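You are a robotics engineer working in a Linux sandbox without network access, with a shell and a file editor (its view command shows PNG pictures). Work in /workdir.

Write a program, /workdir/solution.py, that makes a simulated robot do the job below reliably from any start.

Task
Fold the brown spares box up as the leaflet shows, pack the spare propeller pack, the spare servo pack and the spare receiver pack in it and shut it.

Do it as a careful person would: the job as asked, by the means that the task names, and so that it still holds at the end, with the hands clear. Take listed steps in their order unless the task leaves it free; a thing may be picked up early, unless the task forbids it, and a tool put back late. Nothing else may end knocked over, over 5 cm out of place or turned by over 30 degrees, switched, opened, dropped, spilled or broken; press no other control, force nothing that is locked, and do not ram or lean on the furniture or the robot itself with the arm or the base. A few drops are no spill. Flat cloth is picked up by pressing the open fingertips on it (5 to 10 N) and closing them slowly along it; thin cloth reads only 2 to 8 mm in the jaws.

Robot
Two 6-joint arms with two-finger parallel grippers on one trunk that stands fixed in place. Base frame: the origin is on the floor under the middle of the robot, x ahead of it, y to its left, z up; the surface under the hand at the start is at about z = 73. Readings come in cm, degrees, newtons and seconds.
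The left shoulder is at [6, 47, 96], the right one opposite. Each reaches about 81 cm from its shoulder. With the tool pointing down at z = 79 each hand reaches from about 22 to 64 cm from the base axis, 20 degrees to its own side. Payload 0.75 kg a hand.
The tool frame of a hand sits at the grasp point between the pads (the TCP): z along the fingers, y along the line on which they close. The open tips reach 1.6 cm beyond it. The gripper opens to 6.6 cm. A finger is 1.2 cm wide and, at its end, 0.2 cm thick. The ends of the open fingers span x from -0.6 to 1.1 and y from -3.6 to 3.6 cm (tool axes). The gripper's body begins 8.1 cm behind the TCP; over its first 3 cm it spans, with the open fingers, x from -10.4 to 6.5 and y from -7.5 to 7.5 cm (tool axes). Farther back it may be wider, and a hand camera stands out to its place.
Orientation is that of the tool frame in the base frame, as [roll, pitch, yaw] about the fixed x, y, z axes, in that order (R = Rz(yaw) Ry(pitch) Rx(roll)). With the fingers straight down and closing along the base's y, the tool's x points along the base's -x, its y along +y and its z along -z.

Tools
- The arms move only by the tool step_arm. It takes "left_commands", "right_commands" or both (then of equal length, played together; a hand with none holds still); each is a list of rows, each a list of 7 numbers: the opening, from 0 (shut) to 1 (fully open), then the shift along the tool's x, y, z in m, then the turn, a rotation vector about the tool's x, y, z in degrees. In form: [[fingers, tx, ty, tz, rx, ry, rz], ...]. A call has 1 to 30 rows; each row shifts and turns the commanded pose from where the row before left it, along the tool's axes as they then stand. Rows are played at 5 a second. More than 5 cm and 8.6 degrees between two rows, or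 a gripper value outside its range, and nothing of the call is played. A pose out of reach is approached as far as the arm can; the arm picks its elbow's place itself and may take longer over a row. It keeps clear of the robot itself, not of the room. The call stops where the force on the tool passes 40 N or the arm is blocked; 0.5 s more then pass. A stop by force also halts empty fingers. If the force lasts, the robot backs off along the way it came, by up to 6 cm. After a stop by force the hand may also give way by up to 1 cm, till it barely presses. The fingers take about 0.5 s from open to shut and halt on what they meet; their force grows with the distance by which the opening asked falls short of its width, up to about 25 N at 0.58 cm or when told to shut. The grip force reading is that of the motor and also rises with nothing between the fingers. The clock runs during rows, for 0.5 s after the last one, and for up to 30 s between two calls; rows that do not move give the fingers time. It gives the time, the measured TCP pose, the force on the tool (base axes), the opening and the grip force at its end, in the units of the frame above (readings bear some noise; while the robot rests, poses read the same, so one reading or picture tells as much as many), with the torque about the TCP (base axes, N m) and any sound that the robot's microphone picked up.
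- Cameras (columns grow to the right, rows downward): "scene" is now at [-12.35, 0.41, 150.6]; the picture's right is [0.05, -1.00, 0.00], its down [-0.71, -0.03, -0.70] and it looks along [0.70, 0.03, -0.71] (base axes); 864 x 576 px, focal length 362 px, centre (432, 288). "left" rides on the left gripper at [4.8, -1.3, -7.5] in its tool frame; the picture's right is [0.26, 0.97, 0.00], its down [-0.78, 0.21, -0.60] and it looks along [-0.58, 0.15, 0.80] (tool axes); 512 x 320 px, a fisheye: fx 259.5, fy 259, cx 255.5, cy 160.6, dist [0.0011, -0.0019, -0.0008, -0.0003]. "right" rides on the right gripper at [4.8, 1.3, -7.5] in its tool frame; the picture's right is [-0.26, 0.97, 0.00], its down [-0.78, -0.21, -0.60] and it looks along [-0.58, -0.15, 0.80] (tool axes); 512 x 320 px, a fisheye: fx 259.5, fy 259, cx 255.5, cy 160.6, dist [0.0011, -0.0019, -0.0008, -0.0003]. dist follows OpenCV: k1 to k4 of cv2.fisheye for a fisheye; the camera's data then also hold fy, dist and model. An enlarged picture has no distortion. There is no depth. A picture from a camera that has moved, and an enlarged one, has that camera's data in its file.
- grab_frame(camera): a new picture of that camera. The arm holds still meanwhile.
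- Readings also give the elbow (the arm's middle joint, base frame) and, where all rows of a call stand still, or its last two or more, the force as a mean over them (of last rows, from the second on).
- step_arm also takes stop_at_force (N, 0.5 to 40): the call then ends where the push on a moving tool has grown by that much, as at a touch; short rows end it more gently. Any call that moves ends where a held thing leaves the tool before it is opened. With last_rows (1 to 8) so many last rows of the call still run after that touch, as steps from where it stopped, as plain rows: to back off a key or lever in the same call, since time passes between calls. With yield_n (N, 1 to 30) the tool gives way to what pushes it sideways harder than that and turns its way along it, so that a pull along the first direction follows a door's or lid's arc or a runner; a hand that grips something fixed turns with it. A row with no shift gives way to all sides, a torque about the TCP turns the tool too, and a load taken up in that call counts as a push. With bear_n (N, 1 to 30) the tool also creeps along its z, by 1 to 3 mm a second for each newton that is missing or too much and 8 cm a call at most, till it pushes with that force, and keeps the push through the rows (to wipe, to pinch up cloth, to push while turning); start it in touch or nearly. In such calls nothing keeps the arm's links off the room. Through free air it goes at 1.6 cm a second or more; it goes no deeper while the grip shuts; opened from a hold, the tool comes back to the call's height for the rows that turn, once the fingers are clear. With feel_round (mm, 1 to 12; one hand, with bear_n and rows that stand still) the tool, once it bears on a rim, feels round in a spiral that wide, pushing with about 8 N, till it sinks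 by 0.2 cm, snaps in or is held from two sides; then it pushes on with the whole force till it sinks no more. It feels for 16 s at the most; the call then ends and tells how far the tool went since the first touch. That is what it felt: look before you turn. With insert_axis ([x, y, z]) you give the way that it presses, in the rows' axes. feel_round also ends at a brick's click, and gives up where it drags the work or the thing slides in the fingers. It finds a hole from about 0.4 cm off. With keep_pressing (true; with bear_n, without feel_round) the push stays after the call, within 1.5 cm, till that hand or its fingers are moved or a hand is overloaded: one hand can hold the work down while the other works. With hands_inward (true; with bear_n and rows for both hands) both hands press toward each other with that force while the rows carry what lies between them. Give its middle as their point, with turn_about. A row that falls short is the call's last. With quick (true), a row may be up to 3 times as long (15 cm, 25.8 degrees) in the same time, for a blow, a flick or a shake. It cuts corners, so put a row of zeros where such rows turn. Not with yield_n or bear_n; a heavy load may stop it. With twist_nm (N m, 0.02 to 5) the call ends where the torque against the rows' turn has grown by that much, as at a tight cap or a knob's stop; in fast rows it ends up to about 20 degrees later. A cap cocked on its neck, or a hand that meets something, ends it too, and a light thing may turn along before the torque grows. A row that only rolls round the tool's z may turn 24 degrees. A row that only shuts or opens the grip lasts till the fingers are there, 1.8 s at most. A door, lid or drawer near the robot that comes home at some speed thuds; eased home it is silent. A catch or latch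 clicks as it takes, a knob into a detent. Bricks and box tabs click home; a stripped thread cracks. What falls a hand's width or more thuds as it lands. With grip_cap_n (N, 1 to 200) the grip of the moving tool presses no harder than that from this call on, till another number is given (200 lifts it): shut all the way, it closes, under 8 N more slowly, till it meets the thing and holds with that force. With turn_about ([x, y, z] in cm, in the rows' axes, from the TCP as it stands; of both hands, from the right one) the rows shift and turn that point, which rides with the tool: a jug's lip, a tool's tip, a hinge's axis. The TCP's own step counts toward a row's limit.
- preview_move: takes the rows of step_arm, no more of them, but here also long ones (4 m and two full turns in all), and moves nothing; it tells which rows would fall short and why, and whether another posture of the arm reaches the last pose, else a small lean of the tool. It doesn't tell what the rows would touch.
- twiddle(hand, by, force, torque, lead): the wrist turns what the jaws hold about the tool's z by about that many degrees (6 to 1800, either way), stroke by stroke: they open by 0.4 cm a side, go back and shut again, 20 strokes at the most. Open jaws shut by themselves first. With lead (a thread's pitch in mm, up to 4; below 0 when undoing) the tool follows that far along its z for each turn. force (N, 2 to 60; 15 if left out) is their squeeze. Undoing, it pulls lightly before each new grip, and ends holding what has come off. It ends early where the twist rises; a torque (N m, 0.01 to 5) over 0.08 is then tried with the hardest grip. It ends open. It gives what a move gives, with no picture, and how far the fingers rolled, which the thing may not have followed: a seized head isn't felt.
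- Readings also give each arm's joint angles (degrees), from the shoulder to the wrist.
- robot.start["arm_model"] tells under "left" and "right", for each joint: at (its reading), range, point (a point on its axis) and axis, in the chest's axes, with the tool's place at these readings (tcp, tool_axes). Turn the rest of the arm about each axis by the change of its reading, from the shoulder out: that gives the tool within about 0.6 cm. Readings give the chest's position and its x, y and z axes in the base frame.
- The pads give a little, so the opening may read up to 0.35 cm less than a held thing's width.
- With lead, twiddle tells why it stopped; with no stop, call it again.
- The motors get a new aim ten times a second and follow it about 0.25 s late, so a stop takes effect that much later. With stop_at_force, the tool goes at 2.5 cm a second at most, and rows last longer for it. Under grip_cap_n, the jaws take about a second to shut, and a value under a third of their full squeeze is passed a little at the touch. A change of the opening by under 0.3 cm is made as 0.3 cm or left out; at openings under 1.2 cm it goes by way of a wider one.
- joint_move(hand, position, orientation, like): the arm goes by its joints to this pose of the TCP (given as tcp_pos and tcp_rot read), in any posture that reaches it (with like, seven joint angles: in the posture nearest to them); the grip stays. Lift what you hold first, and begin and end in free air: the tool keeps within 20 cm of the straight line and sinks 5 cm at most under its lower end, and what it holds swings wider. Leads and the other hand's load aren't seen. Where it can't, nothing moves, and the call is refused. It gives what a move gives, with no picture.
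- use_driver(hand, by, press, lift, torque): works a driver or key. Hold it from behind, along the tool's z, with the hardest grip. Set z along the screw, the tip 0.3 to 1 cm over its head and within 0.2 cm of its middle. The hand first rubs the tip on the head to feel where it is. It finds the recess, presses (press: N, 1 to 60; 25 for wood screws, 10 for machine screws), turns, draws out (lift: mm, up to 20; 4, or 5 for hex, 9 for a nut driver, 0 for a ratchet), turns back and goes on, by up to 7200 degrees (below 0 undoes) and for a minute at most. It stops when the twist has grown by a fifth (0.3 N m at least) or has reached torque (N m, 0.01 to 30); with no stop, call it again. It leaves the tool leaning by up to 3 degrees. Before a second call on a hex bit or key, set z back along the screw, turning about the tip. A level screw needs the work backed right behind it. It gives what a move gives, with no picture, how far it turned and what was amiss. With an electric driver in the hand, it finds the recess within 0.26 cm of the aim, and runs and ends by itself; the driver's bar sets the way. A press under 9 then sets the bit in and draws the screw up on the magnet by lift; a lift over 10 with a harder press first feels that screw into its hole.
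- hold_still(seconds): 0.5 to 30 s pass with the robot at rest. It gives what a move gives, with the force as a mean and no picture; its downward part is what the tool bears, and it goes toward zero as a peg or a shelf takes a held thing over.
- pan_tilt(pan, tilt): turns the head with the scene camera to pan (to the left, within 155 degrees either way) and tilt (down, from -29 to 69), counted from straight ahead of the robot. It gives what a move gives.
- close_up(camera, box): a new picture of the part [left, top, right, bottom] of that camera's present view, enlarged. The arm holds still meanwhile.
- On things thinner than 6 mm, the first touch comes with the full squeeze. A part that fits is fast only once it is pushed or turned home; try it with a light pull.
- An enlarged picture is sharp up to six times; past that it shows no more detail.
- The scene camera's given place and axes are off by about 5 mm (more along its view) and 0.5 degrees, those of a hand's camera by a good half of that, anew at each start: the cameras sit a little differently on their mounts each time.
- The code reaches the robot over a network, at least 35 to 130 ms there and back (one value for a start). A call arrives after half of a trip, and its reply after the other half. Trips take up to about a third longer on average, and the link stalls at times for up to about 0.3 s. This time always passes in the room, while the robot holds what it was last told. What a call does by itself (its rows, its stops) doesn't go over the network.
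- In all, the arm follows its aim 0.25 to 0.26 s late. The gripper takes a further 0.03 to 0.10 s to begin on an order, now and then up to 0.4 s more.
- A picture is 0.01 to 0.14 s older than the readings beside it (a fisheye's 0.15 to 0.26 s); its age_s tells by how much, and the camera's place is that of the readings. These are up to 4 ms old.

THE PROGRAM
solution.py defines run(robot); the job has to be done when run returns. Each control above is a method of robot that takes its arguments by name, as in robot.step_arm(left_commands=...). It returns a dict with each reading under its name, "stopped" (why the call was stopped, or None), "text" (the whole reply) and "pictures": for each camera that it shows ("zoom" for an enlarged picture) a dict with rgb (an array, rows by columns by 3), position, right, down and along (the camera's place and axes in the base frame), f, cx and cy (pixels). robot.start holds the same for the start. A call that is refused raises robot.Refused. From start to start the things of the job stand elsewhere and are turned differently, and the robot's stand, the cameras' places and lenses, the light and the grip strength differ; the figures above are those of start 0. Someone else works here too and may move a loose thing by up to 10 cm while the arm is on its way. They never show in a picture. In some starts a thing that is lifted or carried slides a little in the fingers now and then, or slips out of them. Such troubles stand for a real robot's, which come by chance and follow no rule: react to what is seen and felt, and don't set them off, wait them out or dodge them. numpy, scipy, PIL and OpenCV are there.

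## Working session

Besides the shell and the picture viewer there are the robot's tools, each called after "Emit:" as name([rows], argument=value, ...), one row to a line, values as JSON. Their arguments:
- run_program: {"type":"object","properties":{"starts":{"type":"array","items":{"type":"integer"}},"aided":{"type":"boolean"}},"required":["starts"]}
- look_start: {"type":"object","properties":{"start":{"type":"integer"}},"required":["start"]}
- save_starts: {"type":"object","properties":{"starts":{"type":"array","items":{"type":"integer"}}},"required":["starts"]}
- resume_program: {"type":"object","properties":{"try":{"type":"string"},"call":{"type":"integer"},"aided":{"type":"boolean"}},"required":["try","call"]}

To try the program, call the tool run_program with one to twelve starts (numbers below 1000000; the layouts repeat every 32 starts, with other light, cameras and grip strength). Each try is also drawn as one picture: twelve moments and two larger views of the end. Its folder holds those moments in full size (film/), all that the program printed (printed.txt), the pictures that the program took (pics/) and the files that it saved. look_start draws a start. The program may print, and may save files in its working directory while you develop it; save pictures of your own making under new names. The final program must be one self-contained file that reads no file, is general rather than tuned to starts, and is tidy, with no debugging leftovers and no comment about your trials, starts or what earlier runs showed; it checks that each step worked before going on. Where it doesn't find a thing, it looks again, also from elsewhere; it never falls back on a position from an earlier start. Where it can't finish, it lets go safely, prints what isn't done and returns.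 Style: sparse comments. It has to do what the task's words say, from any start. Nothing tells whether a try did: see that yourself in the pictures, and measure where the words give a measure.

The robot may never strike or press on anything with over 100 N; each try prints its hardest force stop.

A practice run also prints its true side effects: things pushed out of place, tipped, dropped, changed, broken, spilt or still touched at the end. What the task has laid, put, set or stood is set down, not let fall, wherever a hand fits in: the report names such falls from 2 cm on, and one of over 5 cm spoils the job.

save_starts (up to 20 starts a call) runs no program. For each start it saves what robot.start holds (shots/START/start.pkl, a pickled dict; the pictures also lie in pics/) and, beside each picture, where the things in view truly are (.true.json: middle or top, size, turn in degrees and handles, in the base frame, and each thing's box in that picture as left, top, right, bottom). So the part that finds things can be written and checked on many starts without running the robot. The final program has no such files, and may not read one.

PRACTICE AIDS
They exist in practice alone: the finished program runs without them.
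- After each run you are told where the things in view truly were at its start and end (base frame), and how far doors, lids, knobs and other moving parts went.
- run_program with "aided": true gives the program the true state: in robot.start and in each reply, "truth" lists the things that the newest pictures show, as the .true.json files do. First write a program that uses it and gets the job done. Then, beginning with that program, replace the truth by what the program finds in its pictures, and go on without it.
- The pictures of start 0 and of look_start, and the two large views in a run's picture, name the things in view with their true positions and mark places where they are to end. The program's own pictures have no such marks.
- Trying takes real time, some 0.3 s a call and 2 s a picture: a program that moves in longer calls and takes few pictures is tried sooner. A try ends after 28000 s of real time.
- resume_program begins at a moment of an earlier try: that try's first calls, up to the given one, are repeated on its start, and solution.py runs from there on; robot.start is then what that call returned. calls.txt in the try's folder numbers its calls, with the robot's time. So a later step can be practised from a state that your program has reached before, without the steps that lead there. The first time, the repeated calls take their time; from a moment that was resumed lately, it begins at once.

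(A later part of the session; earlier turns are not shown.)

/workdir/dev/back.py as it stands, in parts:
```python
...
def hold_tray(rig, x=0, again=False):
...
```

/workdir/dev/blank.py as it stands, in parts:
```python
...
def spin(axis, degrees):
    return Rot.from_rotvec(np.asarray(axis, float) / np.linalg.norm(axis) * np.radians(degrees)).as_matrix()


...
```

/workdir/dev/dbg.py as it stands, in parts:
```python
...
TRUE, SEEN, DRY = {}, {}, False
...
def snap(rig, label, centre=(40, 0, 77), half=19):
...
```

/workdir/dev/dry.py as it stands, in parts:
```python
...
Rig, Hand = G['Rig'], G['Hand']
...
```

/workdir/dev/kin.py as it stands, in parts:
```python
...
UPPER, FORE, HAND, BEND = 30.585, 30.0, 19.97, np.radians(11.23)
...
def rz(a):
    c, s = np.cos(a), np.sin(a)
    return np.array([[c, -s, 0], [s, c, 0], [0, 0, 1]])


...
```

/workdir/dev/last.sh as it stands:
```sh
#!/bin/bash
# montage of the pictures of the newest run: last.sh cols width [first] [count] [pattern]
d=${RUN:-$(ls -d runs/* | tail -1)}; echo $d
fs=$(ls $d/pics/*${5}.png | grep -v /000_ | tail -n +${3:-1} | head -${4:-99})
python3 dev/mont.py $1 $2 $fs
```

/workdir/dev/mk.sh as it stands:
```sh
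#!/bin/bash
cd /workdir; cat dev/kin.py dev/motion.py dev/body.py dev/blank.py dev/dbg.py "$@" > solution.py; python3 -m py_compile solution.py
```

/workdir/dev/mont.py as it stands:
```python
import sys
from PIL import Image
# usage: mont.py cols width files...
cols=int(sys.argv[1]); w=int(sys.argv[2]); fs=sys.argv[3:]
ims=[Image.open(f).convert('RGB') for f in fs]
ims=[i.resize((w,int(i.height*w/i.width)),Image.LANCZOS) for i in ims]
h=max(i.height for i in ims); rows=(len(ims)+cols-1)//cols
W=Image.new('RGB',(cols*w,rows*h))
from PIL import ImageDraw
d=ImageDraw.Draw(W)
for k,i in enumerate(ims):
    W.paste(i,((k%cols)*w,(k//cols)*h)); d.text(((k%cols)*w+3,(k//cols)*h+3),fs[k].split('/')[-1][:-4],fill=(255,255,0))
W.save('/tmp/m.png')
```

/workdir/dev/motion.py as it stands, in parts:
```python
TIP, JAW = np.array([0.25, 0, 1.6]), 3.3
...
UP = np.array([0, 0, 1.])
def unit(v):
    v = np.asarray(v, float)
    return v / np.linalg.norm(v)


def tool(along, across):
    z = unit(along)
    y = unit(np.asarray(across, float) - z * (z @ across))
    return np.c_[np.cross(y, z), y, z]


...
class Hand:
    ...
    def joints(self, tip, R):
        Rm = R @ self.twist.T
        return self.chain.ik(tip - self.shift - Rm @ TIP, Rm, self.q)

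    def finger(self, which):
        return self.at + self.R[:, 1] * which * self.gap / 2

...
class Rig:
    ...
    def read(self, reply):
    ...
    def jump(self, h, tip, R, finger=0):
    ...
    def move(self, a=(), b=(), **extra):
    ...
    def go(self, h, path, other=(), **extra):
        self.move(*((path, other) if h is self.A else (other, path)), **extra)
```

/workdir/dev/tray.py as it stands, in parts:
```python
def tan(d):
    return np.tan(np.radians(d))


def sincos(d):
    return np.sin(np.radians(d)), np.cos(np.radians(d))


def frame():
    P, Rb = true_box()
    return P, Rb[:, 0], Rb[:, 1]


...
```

```bash
cd /workdir && cat > dev/pack.py <<'E'


def true_pack(name):
    t = TRUE[f'spare {name} pack']
    return np.array([*t['centre'][:2], 73.0]), rz(np.radians(t['yaw']))[:, 0]


def pack(rig):
    A, B = rig.A, rig.B
    rig.move([dict(grip=.4, force=0 * UP), dict(tip=A.tip + 9 * UP)])
    for name, h, (x, y), lengthwise in (('servo', A, (3.1, -2), 1), ('receiver', A, (-3.1, -2), 1), ('propeller', B, (0, 4.5), 0)):
        if h is B:
            rig.jump(A, np.array([36, 30, 95]), tool(-UP, [0, 1, 0]))
        P, ex, ey = frame()
        c, u = true_pack(name)
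        spot, v = P(x, y), (ex, ey)[lengthwise]
        Rs = [tool(-UP, np.cross(UP, u) * f) for f in (1, -1)]
        R = min(Rs, key=lambda R: abs(h.joints(c + 10 * UP, R)[5]))
        R2 = min((tool(-UP, np.cross(UP, v) * f) for f in (1, -1)), key=lambda R: abs(h.joints(spot + 10 * UP, R)[5]))
        rig.jump(h, c + 22 * UP, R)
        rig.go(h, [dict(grip=1), dict(tip=c + 4 * UP), dict(tip=c + .7 * UP, speed=5), dict(grip=0, rows=3), dict(rows=2)])
        print(name, h.gap)
        rig.go(h, [dict(tip=c + (20 if h is B else 10) * UP)])
        rig.jump(h, spot + (20 if h is B else 10) * UP, R2)
        rig.go(h, [dict(tip=spot + 3 * UP), dict(tip=spot + 1 * UP, speed=4), dict(grip=.85, rows=2), dict(rows=2), dict(tip=spot + 12 * UP)])
        snap(rig, name)


def shut(rig):
    A, B = rig.A, rig.B
    hold_tray(rig)
    P, ex, ey = frame()

    def back(y, z, lean, gap=0, fy=0, fz=0, speed=6):
        return dict(tip=P(0, y, z), R=tool(-ey * tan(lean) - UP, -ey), finger=1, grip=gap / 6.6, force=fy * ey + fz * UP, speed=speed)

    def straddle(phi, s=5, **more):
        sn, cs = sincos(phi)
        y, z = 9.17 - s * cs + .15 * sn, 4.86 + s * sn + .15 * cs
        dy, dz = 9.35 - y, z - 3.5
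        return back(y, z, np.degrees(np.arctan2(dz, dy)), np.hypot(dy, dz), **more)

    def front(y, z, fy=0, fz=0, speed=3):
        return dict(tip=P(0, y, z), R=tool(ey - UP, -ey), grip=0, force=fy * ey + fz * UP, speed=speed)
    first = back(38, 22, 78)
    rig.jump(B, first['tip'], first['R'])
    rig.move([dict(force=-7 * UP)], [first, back(37, 9, 78, speed=10), back(25, 9, 78, speed=8), back(18, 11, 78), back(13, 11.5, 76), back(9.3, 11, 72), dict(rows=1)])
    snap(rig, f'up {B.felt.round()}', P(0, 5, 10))
    rig.move([], [back(7.8, 10, 68, 0, -2), dict(straddle(58), grip=0, force=-3 * ey), dict(straddle(58), force=-3 * ey, rows=3), dict(rows=1)])
    snap(rig, f'straddle {B.felt.round()}', P(0, 5, 10))
    rig.move([dict(grip=.4, force=0 * UP), dict(rows=2), dict(tip=A.tip + 4 * UP), dict(tip=A.tip + 5 * UP - 9 * ey), front(-17, 12, speed=10)])
    snap(rig, f'left {B.felt.round()}', P(0, 5, 10))
    rig.move([], [straddle(phi, fy=-3, fz=-4, speed=3) for phi in (50, 42, 34, 28, 22)] + [dict(rows=1)])
    snap(rig, f'22 {B.felt.round()}', P(0, 0, 8), 14)
    rig.move([front(-11, 12, speed=8)])
    for row in ((-9.3, 10.3, 0, 0), (-8.7, 8.7, 3, -2), (-7.6, 7.3, 7, -2), (-7.75, 5.7, 7, -2), (-7.9, 5.3, 5, -2)):
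        rig.move([front(*row), dict(rows=1)])
        snap(rig, f'{row} {np.round(A.at - P(0, 0), 2)} {A.felt.round()}', P(0, -2, 6), 11)
    rig.move([], [straddle(phi, fy=-3, fz=-5, speed=3) for phi in (16, 10, 6)] + [dict(rows=1)])
    snap(rig, f'6 {B.felt.round()}', P(0, -2, 6), 11)
    rig.move([front(-10, 6), front(-11, 9), front(-7, 9), front(-7, 5.2), front(-7, 5.2, 0, -12), dict(rows=3)])
    snap(rig, f'pressed {A.felt.round()}', P(0, -2, 6), 11)
    rig.move([], [dict(force=0 * UP), dict(tip=B.tip + 10 * UP + 5 * ey)])
    rig.move([front(-7, 5.2), front(-10, 12)])
    snap(rig, 'shut', P(0, -2, 6), 14)
    rig.robot.hold_still(seconds=10)
    snap(rig, 'shut', P(0, -2, 6), 14)
E
cat > dev/r.py <<'E'

def run(robot):
    rig = Rig(robot)
    snap(rig, 'start', half=40)
    rig.A.grip = 0
    pack(rig)
    shut(rig)
E
dev/mk.sh dev/tray.py dev/back.py dev/pack.py dev/r.py; python3 dev/dry.py 37.3,3.3,181 'shut(rig)'
```

```text
j A q1<32 q3 0>0 q4 60..60 q5 -49..-49 | d 8.6 plat 16.8 low 17.0 far 44
m A q1<39 q3 0>0 q4 51..60 q5 -49..-49 | d 8.6 plat 16.8 low 10.0 far 46
j B q1<18 q3 70>70 q4 91..91 q5 -53..-53 | d 40.2 plat 18.6 low 16.5 far 45
m A q1<39 q3 0>0 q4 51..51 q5 -49..-49 B q1<40 q3 70>108 q4 59..91 q5 -73..-53 | d 10.5 plat 16.8 low 3.5 far 48
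m B q1<41 q3 108>107 q4 49..56 q5 -58..-52 | d 6.5 plat 16.5 low 3.4 far 47
m A q1<39 q3 0>-69 q4 39..56 q5 -49..32 | d 8.0 plat 16.5 low 10.0 far 46
m B q1<40 q3 104>53 q4 32..48 q5 -54..0 | d 21.9 plat 16.6 low 3.9 far 47
m A q1<19 q3 -70>-71 q4 40..44 q5 26..31 | d 16.1 plat 16.6 low 13.0 far 45
m A q1<23 q3 -71>-74 q4 38..40 q5 26..28 | d 14.0 plat 16.6 low 11.3 far 45
m A q1<26 q3 -75>-77 q4 37..38 q5 29..31 | d 13.1 plat 16.7 low 9.7 far 45
m A q1<28 q3 -78>-80 q4 36..37 q5 32..33 | d 11.9 plat 16.7 low 8.3 far 46
m A q1<31 q3 -81>-83 q4 36..36 q5 35..38 | d 11.9 plat 16.7 low 6.7 far 46
m A q1<31 q3 -84>-84 q4 36..36 q5 39..39 | d 12.3 plat 16.7 low 6.3 far 46
m B q1<39 q3 40>23 q4 34..40 q5 13..31 | d 11.8 plat 17.1 low 8.9 far 46
m A q1<32 q3 -84>-84 q4 35..39 q5 28..40 | d 10.9 plat 16.6 low 6.2 far 46
m B q1<39 q3 23>21 q4 40..50 q5 31..31 | d 10.9 plat 17.1 low 10.0 far 46
m A q1<32 q3 -84>-71 q4 35..40 q5 25..38 | d 17.0 plat 16.7 low 6.2 far 46
```

```bash
cd /workdir && python3 - <<'E'
s=open('dev/pack.py').read()
s=s.replace("dict(tip=spot + 12 * UP)])","dict(tip=spot + (22 if h is B else 12) * UP)])")
s=s.replace("    hold_tray(rig)\n    P, ex, ey = frame()\n\n    def back","    P, ex, ey = frame()\n\n    def back")
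s=s.replace("    rig.jump(B, first['tip'], first['R'])\n","    rig.jump(B, first['tip'], first['R'])\n    hold_tray(rig)\n")
open('dev/pack.py','w').write(s)
E
dev/mk.sh dev/tray.py dev/back.py dev/pack.py dev/r.py
```

```text
(no output)
```

Emit:
resume_program(try="050_start1", call=271, aided=true)

```text
start 1: the program crashed; ended at 477 s after 19 calls; force stops 0; side effects: spares props is still touched; picture: runs/051_start1/film.png
truly, at the start (base frame, cm): brown spares box middle [43.8, 7.8, 73.1], turned -174.0 degrees; spare propeller pack middle [42.7, -34.8, 73.9], turned -165.0 degrees; brown spares box inside top [43.8, 7.6, 73.3], turned -174.0 degrees; spare servo pack middle [37.0, 32.9, 74.0], turned 39.0 degrees; spare receiver pack middle [47.3, 41.4, 74.0], turned 45.0 degrees; brown spares box inner wall middle [42.1, 24.6, 73.1], turned to 0.0 degrees (shut 90.0, open 0.0); brown spares box wall top middle [42.4, 22.0, 73.1], turned to -0.0 degrees (shut 90.0, open 0.0); brown spares box front wall middle [42.6, 19.3, 73.1], turned to -0.0 degrees (shut 90.0, open 0.0); brown spares box left front ear middle [53.6, 20.6, 73.1], turned to -0.0 degrees (shut 90.0, open 0.0); brown spares box right front ear middle [31.7, 18.4, 73.1], turned to -0.0 degrees (shut 90.0, open 0.0); brown spares box right back ear middle [34.0, -4.7, 73.1], turned to 0.0 degrees (shut 90.0, open 0.0); brown spares box left side middle [54.8, 8.9, 73.1], turned to 0.0 degrees (shut 90.0, open 0.0); brown spares box right side middle [32.8, 6.7, 73.1], turned to 0.0 degrees (shut 90.0, open 0.0); brown spares box right lid wing middle [36.1, -15.9, 73.1], turned to 0.0 degrees (shut 90.0, open 0.0); brown spares box back wall middle [44.9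, -3.7, 73.1], turned to -0.0 degrees (shut 90.0, open 0.0); brown spares box lid middle [46.0, -14.6, 73.1], turned to 0.0 degrees (shut 90.0, open 0.0)
truly, at the end (base frame, cm): brown spares box middle [37.1, 6.3, 73.1], turned -179.0 degrees; spare propeller pack middle [42.5, -35.6, 93.0], turned -165.0 degrees; brown spares box inside top [37.1, 6.1, 73.3], turned -179.0 degrees; spare servo pack middle [34.4, 5.0, 74.3], turned -88.0 degrees; spare receiver pack middle [40.4, 8.1, 74.3], turned -88.0 degrees; brown spares box lid flap middle [37.7, -20.5, 88.3], turned to 52.3 degrees (shut 90.0, open 0.0); brown spares box wall top middle [36.9, 15.1, 77.9], turned to 78.6 degrees (shut 90.0, open 0.0); brown spares box front wall middle [36.9, 15.4, 75.5], turned to 89.5 degrees (shut 90.0, open 0.0); brown spares box inner wall middle [36.9, 14.7, 75.7], turned to 100.4 degrees (shut 90.0, open 0.0); brown spares box left lid wing middle [46.0, -12.6, 82.8], turned to 82.6 degrees (shut 90.0, open 0.0); brown spares box lid middle [37.6, -13.6, 81.1], turned to 1.8 degrees (shut 90.0, open 0.0); brown spares box left front ear middle [42.7, 15.2, 75.6], turned to 89.6 degrees (shut 90.0, open 0.0); brown spares box right lid wing middle [29.3, -12.9, 82.8], turned to 87.8 degrees (shut 90.0, open 0.0); brown spares box right side middle [28.5, 6.1, 75.5], turned to 90.2 degrees (shut 90.0, open 0.0); brown spares box left side middle [45.8, 6.5, 75.5], turned to 88.7 degrees (shut 90.0, open 0.0); brown spares box back wall middle [37.4, -4.8, 74.5], turned to 35.6 degrees (shut 90.0, open 0.0)
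truly, parts that move: brown spares box inner wall turns from 90 (shut) to 0 (open) degrees: 0 at the start, 0 to 101.5 on the way, 100.4 at the end; brown spares box wall top turns from 90 (shut) to 0 (open) degrees: -0 at the start, -0 to 78.9 on the way, 78.6 at the end; brown spares box front wall turns from 90 (shut) to 0 (open) degrees: -0 at the start, -0 to 89.7 on the way, 89.5 at the end; brown spares box left front ear turns from 90 (shut) to 0 (open) degrees: -0 at the start, -0 to 89.6 on the way, 89.6 at the end; brown spares box right front ear turns from 90 (shut) to 0 (open) degrees: -0 at the start, -0 to -0 on the way, -0 at the end; brown spares box right back ear turns from 90 (shut) to 0 (open) degrees: 0 at the start, 0 to 90.1 on the way, 89.9 at the end; brown spares box left side turns from 90 (shut) to 0 (open) degrees: 0 at the start, 0 to 88.7 on the way, 88.7 at the end; brown spares box right side turns from 90 (shut) to 0 (open) degrees: 0 at the start, 0 to 90.2 on the way, 90.2 at the end
start box 37.3,3.2,-179 rs=90 ls=89 fw=90 top=79 iw=102 rbe=90 lbe=89 lid=2 rw=88 lw=83 flap=52
servo 4.51
servo box 37.1,6.3,-179 iw=100 bw=36
receiver 4.51
receiver box 37.1,6.3,-179 
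propeller 3.81
Traceback (most recent call last):
  File "solution.py", line 803, in run
    pack(rig)
    ~~~~^^^^^
  File "solution.py", line 754, in pack
    rig.jump(h, spot + (20 if h is B else 10) * UP, R2)
    ~~~~~~~~^^^^^^^^^^^^^^^^^^^^^^^^^^^^^^^^^^^^^^^^^^^
  File "solution.py", line 195, in jump
    raise Stuck(f'the {h.name} hand cannot reach {np.round(tip)}')
<run_path>.Stuck: the right hand cannot reach [37.  2. 93.]
```

```bash
cd /workdir && python3 - <<'E'
s=open('dev/pack.py').read()
s=s.replace("def pack(rig):","""def upright(h, tip, across, reach=55):
    out = unit((tip - h.chain.s) * [1, 1, 0])
    for lean in range(0, 60, 2):
        R = spin(np.cross(out, UP), lean) @ tool(-UP, across)
        if np.linalg.norm(tip - R[:, 2] * (HAND + TIP[2]) - h.chain.s) < reach:
            break
    return dict(tip=tip, R=R)


def pack(rig):""")
s=s.replace("dict(grip=.4, force=0 * UP), dict(tip=A.tip + 9 * UP)","dict(grip=.4, force=0 * UP), dict(rows=4), dict(tip=A.tip + 9 * UP)")
s=s.replace("rig.jump(h, spot + (20 if h is B else 10) * UP, R2)","rig.jump(h, **upright(h, spot + (20 if h is B else 10) * UP, R2[:, 1]))")
s=s.replace("rig.go(h, [dict(tip=spot + 3 * UP),","rig.go(h, [dict(tip=spot + 6 * UP, R=R2), dict(tip=spot + 3 * UP),")
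s=s.replace("dict(rows=2), dict(tip=spot + (22 if h is B else 12) * UP)])","dict(rows=3), dict(tip=spot + 5 * UP), upright(h, spot + (22 if h is B else 12) * UP, R2[:, 1])])")
open('dev/pack.py','w').write(s)
E
dev/mk.sh dev/tray.py dev/back.py dev/pack.py dev/r.py
```

```text
(no output)
```

Emit:
resume_program(try="050_start1", call=271, aided=true)

```text
start 1: the program ran to its end; ended at 547 s after 55 calls; force stops 0; side effects: spares box lid is still touched; picture: runs/052_start1/film.png
truly, at the start (base frame, cm): brown spares box middle [43.8, 7.8, 73.1], turned -174.0 degrees; spare propeller pack middle [42.7, -34.8, 73.9], turned -165.0 degrees; brown spares box inside top [43.8, 7.6, 73.3], turned -174.0 degrees; spare servo pack middle [37.0, 32.9, 74.0], turned 39.0 degrees; spare receiver pack middle [47.3, 41.4, 74.0], turned 45.0 degrees; brown spares box inner wall middle [42.1, 24.6, 73.1], turned to 0.0 degrees (shut 90.0, open 0.0); brown spares box wall top middle [42.4, 22.0, 73.1], turned to -0.0 degrees (shut 90.0, open 0.0); brown spares box front wall middle [42.6, 19.3, 73.1], turned to -0.0 degrees (shut 90.0, open 0.0); brown spares box left front ear middle [53.6, 20.6, 73.1], turned to -0.0 degrees (shut 90.0, open 0.0); brown spares box right front ear middle [31.7, 18.4, 73.1], turned to -0.0 degrees (shut 90.0, open 0.0); brown spares box right back ear middle [34.0, -4.7, 73.1], turned to 0.0 degrees (shut 90.0, open 0.0); brown spares box left side middle [54.8, 8.9, 73.1], turned to 0.0 degrees (shut 90.0, open 0.0); brown spares box right side middle [32.8, 6.7, 73.1], turned to 0.0 degrees (shut 90.0, open 0.0); brown spares box right lid wing middle [36.1, -15.9, 73.1], turned to 0.0 degrees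 (shut 90.0, open 0.0); brown spares box back wall middle [44.9, -3.7, 73.1], turned to -0.0 degrees (shut 90.0, open 0.0); brown spares box lid middle [46.0, -14.6, 73.1], turned to 0.0 degrees (shut 90.0, open 0.0)
truly, at the end (base frame, cm): brown spares box middle [37.0, 13.8, 73.1], turned -180.0 degrees; spare propeller pack middle [37.2, 8.8, 74.2], turned -178.0 degrees; brown spares box inside top [37.0, 13.6, 73.3], turned -180.0 degrees; spare servo pack middle [33.6, 13.8, 74.3], turned -91.0 degrees; spare receiver pack middle [40.3, 15.5, 74.3], turned -89.0 degrees; brown spares box lid middle [37.1, -0.9, 85.2], turned to 15.9 degrees (shut 90.0, open 0.0); brown spares box lid flap middle [37.2, -3.0, 95.1], turned to 41.9 degrees (shut 90.0, open 0.0); brown spares box wall top middle [37.0, 22.6, 77.9], turned to 78.4 degrees (shut 90.0, open 0.0); brown spares box left lid wing middle [45.6, 0.7, 86.1], turned to 82.5 degrees (shut 90.0, open 0.0); brown spares box inner wall middle [37.0, 22.2, 75.7], turned to 100.6 degrees (shut 90.0, open 0.0); brown spares box right lid wing middle [28.9, 0.6, 86.1], turned to 87.7 degrees (shut 90.0, open 0.0); brown spares box front wall middle [37.0, 22.9, 75.5], turned to 89.5 degrees (shut 90.0, open 0.0); brown spares box right side middle [28.4, 13.7, 75.5], turned to 90.1 degrees (shut 90.0, open 0.0); brown spares box left side middle [45.7, 13.8, 75.5], turned to 88.7 degrees (shut 90.0, open 0.0); brown spares box right back ear middle [31.1, 4.9, 75.5], turned to 90.1 degrees (shut 90.0, open 0.0); brown spares box left back ear middle [43.2, 5.0, 75.6], turned to 89.3 degrees (shut 90.0, open 0.0)
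truly, parts that move: brown spares box inner wall turns from 90 (shut) to 0 (open) degrees: 0 at the start, 0 to 101.5 on the way, 100.6 at the end; brown spares box wall top turns from 90 (shut) to 0 (open) degrees: -0 at the start, -0 to 79 on the way, 78.4 at the end; brown spares box front wall turns from 90 (shut) to 0 (open) degrees: -0 at the start, -0 to 89.6 on the way, 89.5 at the end; brown spares box left front ear turns from 90 (shut) to 0 (open) degrees: -0 at the start, -0 to 89.6 on the way, 89.6 at the end; brown spares box right front ear turns from 90 (shut) to 0 (open) degrees: -0 at the start, -0 to 89.6 on the way, 89.6 at the end; brown spares box right back ear turns from 90 (shut) to 0 (open) degrees: 0 at the start, 0 to 93.9 on the way, 90.1 at the end; brown spares box left side turns from 90 (shut) to 0 (open) degrees: 0 at the start, 0 to 88.7 on the way, 88.7 at the end; brown spares box right side turns from 90 (shut) to 0 (open) degrees: 0 at the start, 0 to 90.2 on the way, 90.1 at the end
start box 37.3,3.2,-179 rs=90 ls=89 rfe=90 lfe=90 fw=90 top=79 iw=102 lid=2 rw=88 lw=83 flap=52
servo 4.49
servo box 37.2,5.1,-179 iw=100 rbe=90 lbe=89 bw=35
receiver 4.51
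receiver box 37.2,5.1,-179 
propeller 3.81
propeller box 37.3,5.3,-179 
tray gap 0.97
up [-3. -4.  3.] box 37.2,5.4,-179 bw=86 lid=7
  >> the left wrist leant on something, up to 5 N
straddle [-3. -6. 20.] box 37.2,5.4,-179 rbe=94 lbe=94 bw=91 lid=33
left [ 1. -0.  1.] box 37.0,11.6,-179 rbe=90 lbe=90 bw=64 lid=17
22 [-3. -4.  0.] box 37.0,13.7,-180 bw=61
(-9.3, 10.3, 0, 0) [-0.25  9.45 10.35] [-3.  2.  3.] box 37.0,13.7,-180 
(-8.7, 8.7, 3, -2) [-0.57  8.42  8.7 ] [-2.  2.  3.] box 37.0,13.7,-180 
(-7.6, 7.3, 7, -2) [-1.16  6.58  7.41] [-2.  2.  3.] box 37.0,13.7,-180 
(-7.75, 5.7, 7, -2) [-1.11  6.7   5.83] [-3.  1.  2.] box 37.0,13.7,-180 
(-7.9, 5.3, 5, -2) [-0.9   7.18  5.25] [-1. -0.  2.] box 37.0,13.7,-180 
6 [-4. -6.  1.] box 37.0,13.7,-180 bw=69 lid=19
pressed [ 1. -0.  2.] box 37.0,13.7,-180 
shut box 37.0,13.8,-180 lid=16 flap=42
shut box 37.0,13.8,-180
```

```bash
cd /workdir && dev/last.sh 3 600 1 9 zoom; cut -c1-110 runs/052_start1/calls.txt | tail -58 | tr '\n' ';' | sed 's/ s / /g'
```

```text
runs/052_start1
269 427.3 close_up;270 431.7 step_arm;271 431.8 close_up;272 431.9 grab_frame;273 431.9 close_up;274 434.8 step_arm;275 436.2 joint_move;276 442.4 step_arm;277 443.9 step_arm;278 445.9 joint_move;279 450.3 step_arm;280 450.4 close_up;281 452.2 joint_move;282 458.4 step_arm;283 460.0 step_arm;284 462.0 joint_move;285 466.4 step_arm;286 466.4 close_up;287 468.1 joint_move;288 469.2 joint_move;289 474.6 step_arm;290 477.2 step_arm;291 478.8 joint_move;292 485.2 step_arm;293 485.3 close_up;294 487.5 joint_move;295 488.8 joint_move;296 494.4 step_arm;297 501.0 step_arm;298 502.2 step_arm;299 502.3 close_up;300 504.5 step_arm;301 504.5 close_up;302 509.1 step_arm;303 509.2 close_up;304 511.9 step_arm;305 512.0 close_up;306 513.4 step_arm;307 515.2 step_arm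;308 515.2 close_up;309 516.6 step_arm;310 516.7 close_up;311 518.1 step_arm;312 518.2 close_up;313 519.6 step_arm;314 519.8 close_up;315 520.9 step_arm;316 520.9 close_up;317 522.3 step_arm;318 522.4 close_up;319 529.0 step_arm;320 529.8 step_arm;321 529.9 close_up;322 532.1 step_arm;323 536.1 step_arm;324 536.1 close_up;325 546.7 hold_still;326 546.8 close_up;
```

View /tmp/m.png

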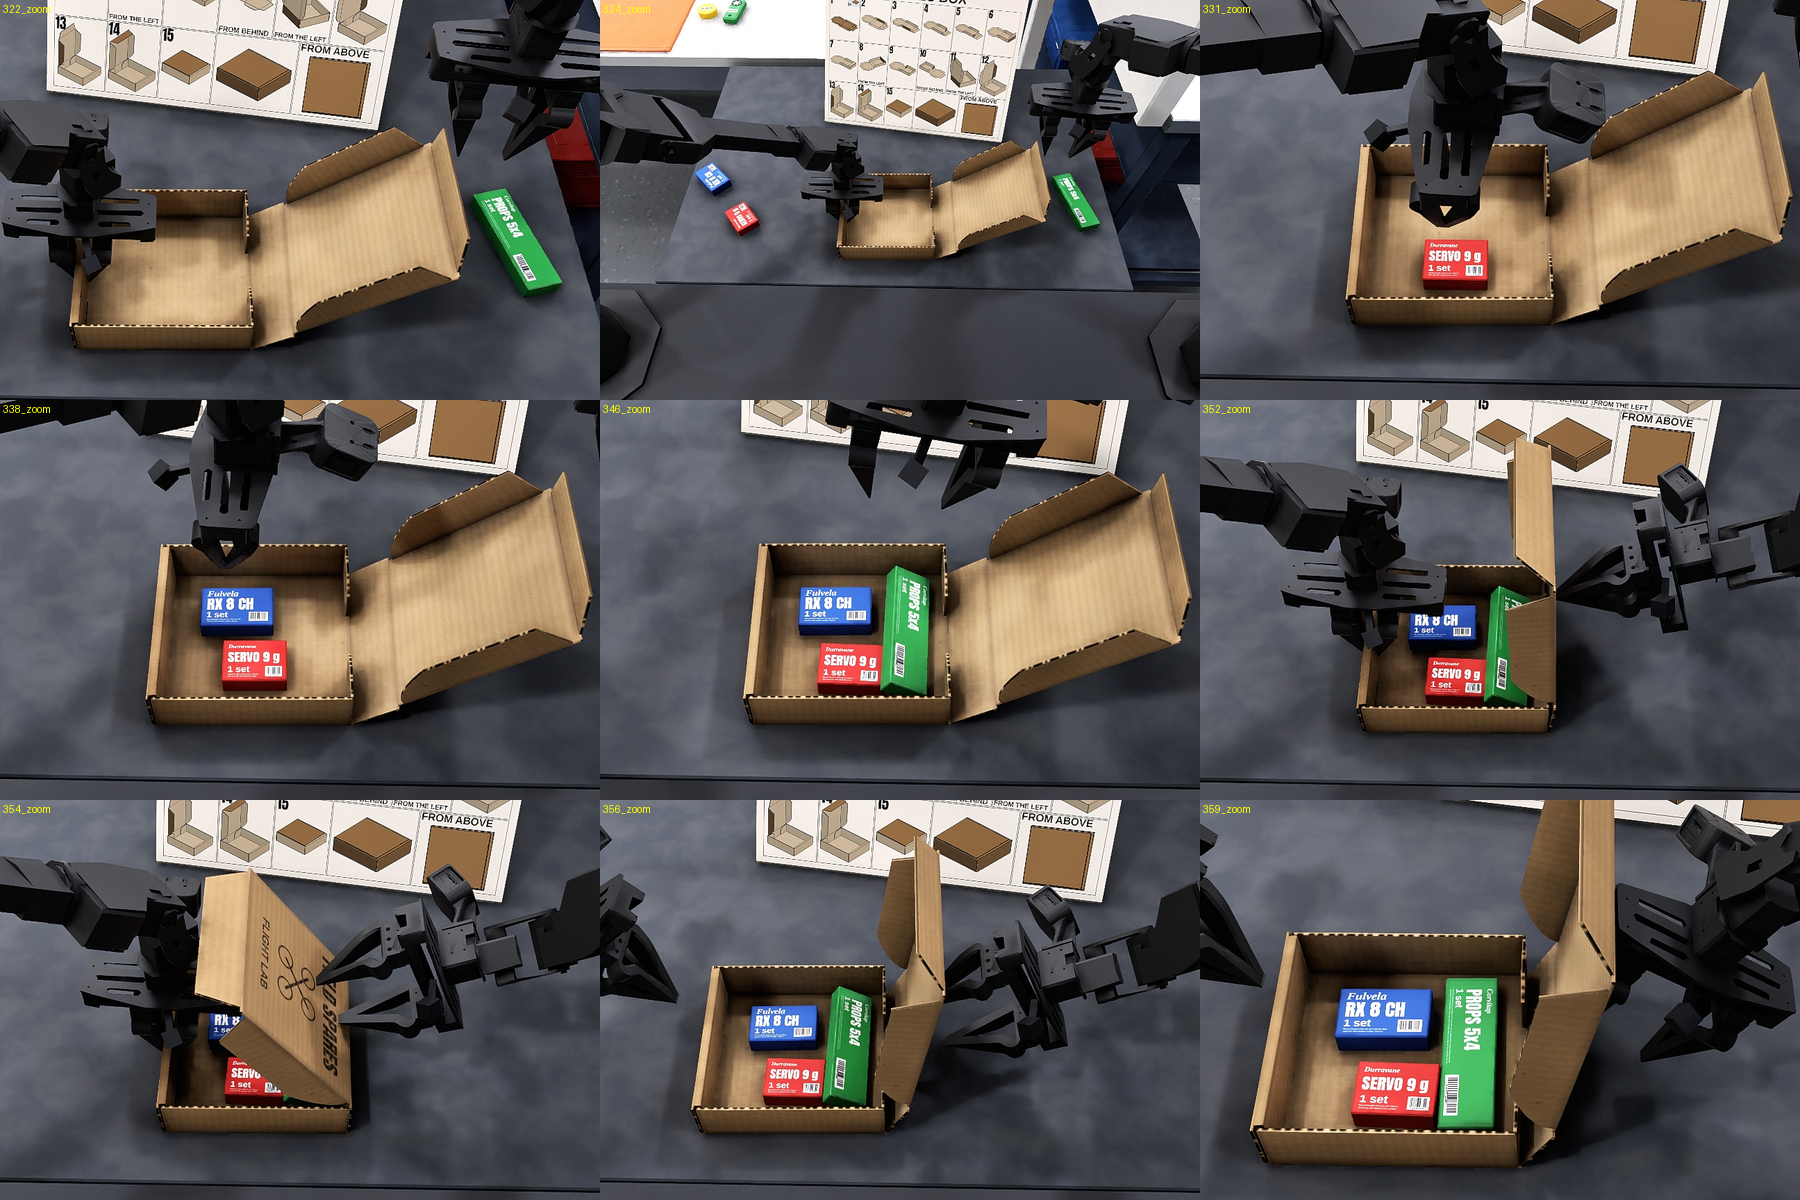

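```bash
cd /workdir
python3 - <<'E'
s=open('dev/pack.py').read()
s=s[:s.index('def shut')]+'''def shut(rig):
    A, B = rig.A, rig.B
    P, ex, ey = frame()

    def back(y, z, lean, gap=0, fy=0, fz=0, speed=6):
        return dict(tip=P(0, y, z), R=tool(-ey * tan(lean) - UP, -ey), finger=1, grip=gap / 6.6, force=fy * ey + fz * UP, speed=speed)

    def on_lid(phi, lean, gap=0, s=4.5):
        sn, cs = sincos(phi)
        return back(9.17 - s * cs + .3 * sn, 4.86 + s * sn + .3 * cs, lean, gap, -5 * sn - 1, -6 * cs, 4)

    def front(y, z, fy=0, fz=0, speed=3, pitch=52):
        R = tool(ey * tan(pitch) - UP, -ex)
        return dict(tip=P(0, y, z) + R[:, 0] * .55, R=R, grip=1, force=fy * ey + fz * UP, speed=speed)

    def state(label, half=11):
        a, b = A.at - A.R[:, 0] * .55 - P(0, 0), B.finger(1) - P(0, 0)
        snap(rig, f'{label} A {a @ ey:.1f},{a[2]:.1f} {A.felt.round()} B {b @ ey:.1f},{b[2]:.1f} {B.felt.round()}', P(0, 0, 7), half)
    for h, w in ((A, front(-15, 10)), (B, back(38, 22, 78))):
        rig.jump(h, w['tip'], w['R'])
    rig.move([front(-11.5, 4, speed=8), front(-9.5, 4)], [back(38, 22, 78), back(37, 9, 78, speed=10), back(25, 9, 78, speed=8)])
    rig.move([dict(rows=6), front(-9.5, 4, 3)], [back(18, 11, 78), back(13, 11, 76), back(9.6, 9.8, 72, 0, -3), dict(rows=1)])
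    state('up', 17)
    rig.move([], [on_lid(phi, lean) for phi, lean in ((80, 65), (65, 52), (50, 40), (35, 25))] + [dict(rows=1)])
    state('35', 14)
    rig.move([], [dict(on_lid(35, 25, 6.6), rows=5), on_lid(28, 35, 6.6), on_lid(22, 42, 6.6), dict(on_lid(22, 34, 5.4), rows=3), dict(rows=1)])
    state('22', 14)
    rig.move([front(-12, 4.5), front(-13.5, 9, speed=8), front(-11.5, 11.5, speed=8)])
    state('A up')
    for row in ((-9.3, 10.3, 0, 0), (-8.7, 8.7, 3, -2), (-7.6, 7.3, 7, -2), (-7.75, 6.0, 7, -2)):
        rig.move([front(*row), dict(rows=1)])
        state(row)
    rig.move([], [on_lid(phi, lean, 5.2) for phi, lean in ((16, 28), (10, 22), (6, 18))] + [dict(rows=1)])
    state('6')
    rig.move([front(-10, 6.2), front(-11, 9), front(-7, 9), front(-6.5, 6), front(-6.5, 5.9, 0, -12), dict(rows=3)])
    state('pressed')
    rig.move([], [dict(force=0 * UP), dict(tip=B.tip + 10 * UP + 5 * ey)])
    rig.move([front(-6.5, 5.9), front(-10, 12)])
    state('shut', 14)
    rig.robot.hold_still(seconds=10)
    state('shut', 14)
'''
open('dev/pack.py','w').write(s)
E
cat > dev/r.py <<'E'

def run(robot):
    rig = Rig(robot)
    snap(rig, 'start')
    shut(rig)
E
dev/mk.sh dev/tray.py dev/back.py dev/pack.py dev/r.py; python3 dev/dry.py 37.3,5.3,181 'shut(rig); print=__import__("builtins").print; print(rig.A.R.round(2))'
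```

```text
j A q1<22 q3 -82>-82 q4 49..49 q5 139..139 | d 23.7 plat 15.0 low 9.7 far 42
j B q1<17 q3 73>73 q4 88..88 q5 -52..-52 | d 54.4 plat 18.6 low 16.5 far 45
m A q1<34 q3 -84>-96 q4 45..48 q5 142..150 B q1<40 q3 73>96 q4 76..88 q5 -73..-52 | d 35.0 plat 15.1 low 3.5 far 48
m A q1<34 q3 -96>-96 q4 45..45 q5 149..149 B q1<40 q3 97>111 q4 58..75 q5 -72..-60 | d 20.1 plat 15.1 low 3.7 far 47
m B q1<39 q3 108>24 q4 34..54 q5 -57..33 | d 14.3 plat 16.9 low 5.9 far 47
m B q1<39 q3 25>47 q4 31..42 q5 -16..32 | d 14.2 plat 17.1 low 7.0 far 46
m A q1<34 q3 -95>-82 q4 45..48 q5 133..149 | d 15.5 plat 15.1 low 3.8 far 43
m A q1<24 q3 -83>-86 q4 45..46 q5 134..134 | d 14.9 plat 15.1 low 10.0 far 42
m A q1<27 q3 -87>-89 q4 44..44 q5 136..138 | d 14.0 plat 15.1 low 8.4 far 42
m A q1<29 q3 -90>-92 q4 43..44 q5 138..140 | d 12.8 plat 15.2 low 7.0 far 42
m A q1<32 q3 -93>-94 q4 43..43 q5 141..143 | d 12.9 plat 15.2 low 5.7 far 43
m B q1<42 q3 33>16 q4 36..45 q5 22..39 | d 12.5 plat 17.1 low 9.5 far 46
m A q1<32 q3 -94>-95 q4 43..46 q5 135..144 | d 11.2 plat 15.1 low 5.6 far 43
m B q1<42 q3 16>15 q4 45..55 q5 38..39 | d 11.3 plat 17.1 low 11.0 far 46
m A q1<32 q3 -95>-83 q4 43..45 q5 131..142 | d 17.1 plat 15.1 low 5.6 far 43
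[[-0.01  1.    0.01]
 [ 0.62  0.02 -0.79]
 [-0.79  0.   -0.62]]
```

Emit:
resume_program(try="052_start1", call=293, aided=true)

```text
start 1: the program ran to its end; ended at 539 s after 30 calls; force stops 0; side effects: none; picture: runs/053_start1/film.png
truly, at the start (base frame, cm): brown spares box middle [43.8, 7.8, 73.1], turned -174.0 degrees; spare propeller pack middle [42.7, -34.8, 73.9], turned -165.0 degrees; brown spares box inside top [43.8, 7.6, 73.3], turned -174.0 degrees; spare servo pack middle [37.0, 32.9, 74.0], turned 39.0 degrees; spare receiver pack middle [47.3, 41.4, 74.0], turned 45.0 degrees; brown spares box inner wall middle [42.1, 24.6, 73.1], turned to 0.0 degrees (shut 90.0, open 0.0); brown spares box wall top middle [42.4, 22.0, 73.1], turned to -0.0 degrees (shut 90.0, open 0.0); brown spares box front wall middle [42.6, 19.3, 73.1], turned to -0.0 degrees (shut 90.0, open 0.0); brown spares box left front ear middle [53.6, 20.6, 73.1], turned to -0.0 degrees (shut 90.0, open 0.0); brown spares box right front ear middle [31.7, 18.4, 73.1], turned to -0.0 degrees (shut 90.0, open 0.0); brown spares box right back ear middle [34.0, -4.7, 73.1], turned to 0.0 degrees (shut 90.0, open 0.0); brown spares box left side middle [54.8, 8.9, 73.1], turned to 0.0 degrees (shut 90.0, open 0.0); brown spares box right side middle [32.8, 6.7, 73.1], turned to 0.0 degrees (shut 90.0, open 0.0); brown spares box right lid wing middle [36.1, -15.9, 73.1], turned to 0.0 degrees (shut 90.0, open 0.0); brown spares box back wall middle [44.9, -3.7, 73.1], turned to -0.0 degrees (shut 90.0, open 0.0); brown spares box lid middle [46.0, -14.6, 73.1], turned to 0.0 degrees (shut 90.0, open 0.0)
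truly, at the end (base frame, cm): brown spares box middle [38.3, 5.5, 73.1], turned 177.0 degrees; spare propeller pack middle [38.2, 0.5, 75.1], turned 176.0 degrees; brown spares box inside top [38.3, 5.3, 73.3], turned 177.0 degrees; spare servo pack middle [34.8, 5.9, 74.3], turned -95.0 degrees; spare receiver pack middle [41.6, 7.3, 74.3], turned -92.0 degrees; brown spares box lid middle [37.8, -4.9, 85.5], turned to 45.5 degrees (shut 90.0, open 0.0); brown spares box lid flap middle [37.9, -3.3, 95.9], turned to -5.4 degrees (shut 90.0, open 0.0); brown spares box wall top middle [38.7, 14.4, 77.9], turned to 78.6 degrees (shut 90.0, open 0.0); brown spares box left lid wing middle [46.3, -3.5, 85.5], turned to 82.7 degrees (shut 90.0, open 0.0); brown spares box inner wall middle [38.7, 14.0, 75.7], turned to 100.4 degrees (shut 90.0, open 0.0); brown spares box front wall middle [38.7, 14.7, 75.5], turned to 89.5 degrees (shut 90.0, open 0.0); brown spares box right front ear middle [33.0, 14.6, 75.5], turned to 89.6 degrees (shut 90.0, open 0.0); brown spares box right lid wing middle [29.6, -2.7, 85.5], turned to 87.8 degrees (shut 90.0, open 0.0); brown spares box back wall middle [37.8, -5.0, 75.1], turned to 54.3 degrees (shut 90.0, open 0.0); brown spares box right side middle [29.7, 5.9, 75.5], turned to 90.0 degrees (shut 90.0, open 0.0); brown spares box left back ear middle [43.9, -3.6, 75.6], turned to 89.1 degrees (shut 90.0, open 0.0)
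truly, parts that move: brown spares box inner wall turns from 90 (shut) to 0 (open) degrees: 0 at the start, 0 to 101.5 on the way, 100.4 at the end; brown spares box wall top turns from 90 (shut) to 0 (open) degrees: -0 at the start, -0 to 78.9 on the way, 78.6 at the end; brown spares box front wall turns from 90 (shut) to 0 (open) degrees: -0 at the start, -0 to 90.5 on the way, 89.5 at the end; brown spares box left front ear turns from 90 (shut) to 0 (open) degrees: -0 at the start, -0 to 90.8 on the way, 89.6 at the end; brown spares box right front ear turns from 90 (shut) to 0 (open) degrees: -0 at the start, -0 to 90.8 on the way, 89.6 at the end; brown spares box right back ear turns from 90 (shut) to 0 (open) degrees: 0 at the start, 0 to 99.6 on the way, 90.3 at the end; brown spares box left side turns from 90 (shut) to 0 (open) degrees: 0 at the start, 0 to 88.7 on the way, 88.7 at the end; brown spares box right side turns from 90 (shut) to 0 (open) degrees: 0 at the start, 0 to 90.2 on the way, 90 at the end
start box 37.3,5.3,-179 rs=90 ls=89 top=79 iw=100 rbe=90 lbe=89 bw=35 rw=88 lw=82 flap=52
up A -9.3,4.1 [-2.  3.  1.] B 9.4,10.1 [-3. -4.  3.] box 37.4,4.4,179 rfe=90 lfe=90 fw=90 bw=90 lid=11
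35 A -9.3,4.1 [-1.  2.  1.] B 5.3,7.3 [-4. -6.  3.] box 37.3,4.4,178 lid=65 flap=50
22 A -9.9,4.0 [1. 5. 1.] B 4.8,8.2 [-1. -6.  6.] box 38.5,5.1,178 rbe=99 lbe=99 lid=55
A up A -11.4,11.4 [-0.  0. -4.] B 4.8,8.2 [-2. -5.  6.] box 38.4,5.2,178 lw=86
(-9.3, 10.3, 0, 0) A -9.3,10.3 [-3.  3.  2.] B 4.8,8.2 [-2. -4.  7.] box 38.4,5.2,178 
(-8.7, 8.7, 3, -2) A -8.4,8.6 [-3.  2.  2.] B 4.8,8.2 [-1. -5.  7.] box 38.4,5.2,178 
(-7.6, 7.3, 7, -2) A -6.7,7.5 [-2.  2.  2.] B 4.8,8.2 [-1. -5.  7.] box 38.4,5.2,178 
(-7.75, 6.0, 7, -2) A -6.7,6.1 [-4.  2.  3.] B 4.8,8.2 [-2. -4.  7.] box 38.4,5.2,178 
6 A -6.9,5.9 [-2.  2. -0.] B 4.0,6.6 [-1. -3. 13.] box 38.3,5.4,178 rbe=91 lbe=91 lid=72 flap=-21
pressed A -6.8,5.3 [-1.  2. 10.] B 4.2,6.5 [-0. -3. 14.] box 38.3,5.5,177 lid=74 flap=-16
shut A -9.9,12.0 [ 3. -3. -4.] B 9.9,15.6 [ 4.  4. -1.] box 38.3,5.5,177 bw=55 lid=46 lw=83 flap=-5
shut A -9.9,12.0 [ 3. -3. -4.] B 9.9,15.6 [ 4.  4. -1.] box 38.3,5.5,177
```

```bash
cd /workdir && dev/last.sh 4 480 3 12 zoom
```

```text
runs/053_start1
```

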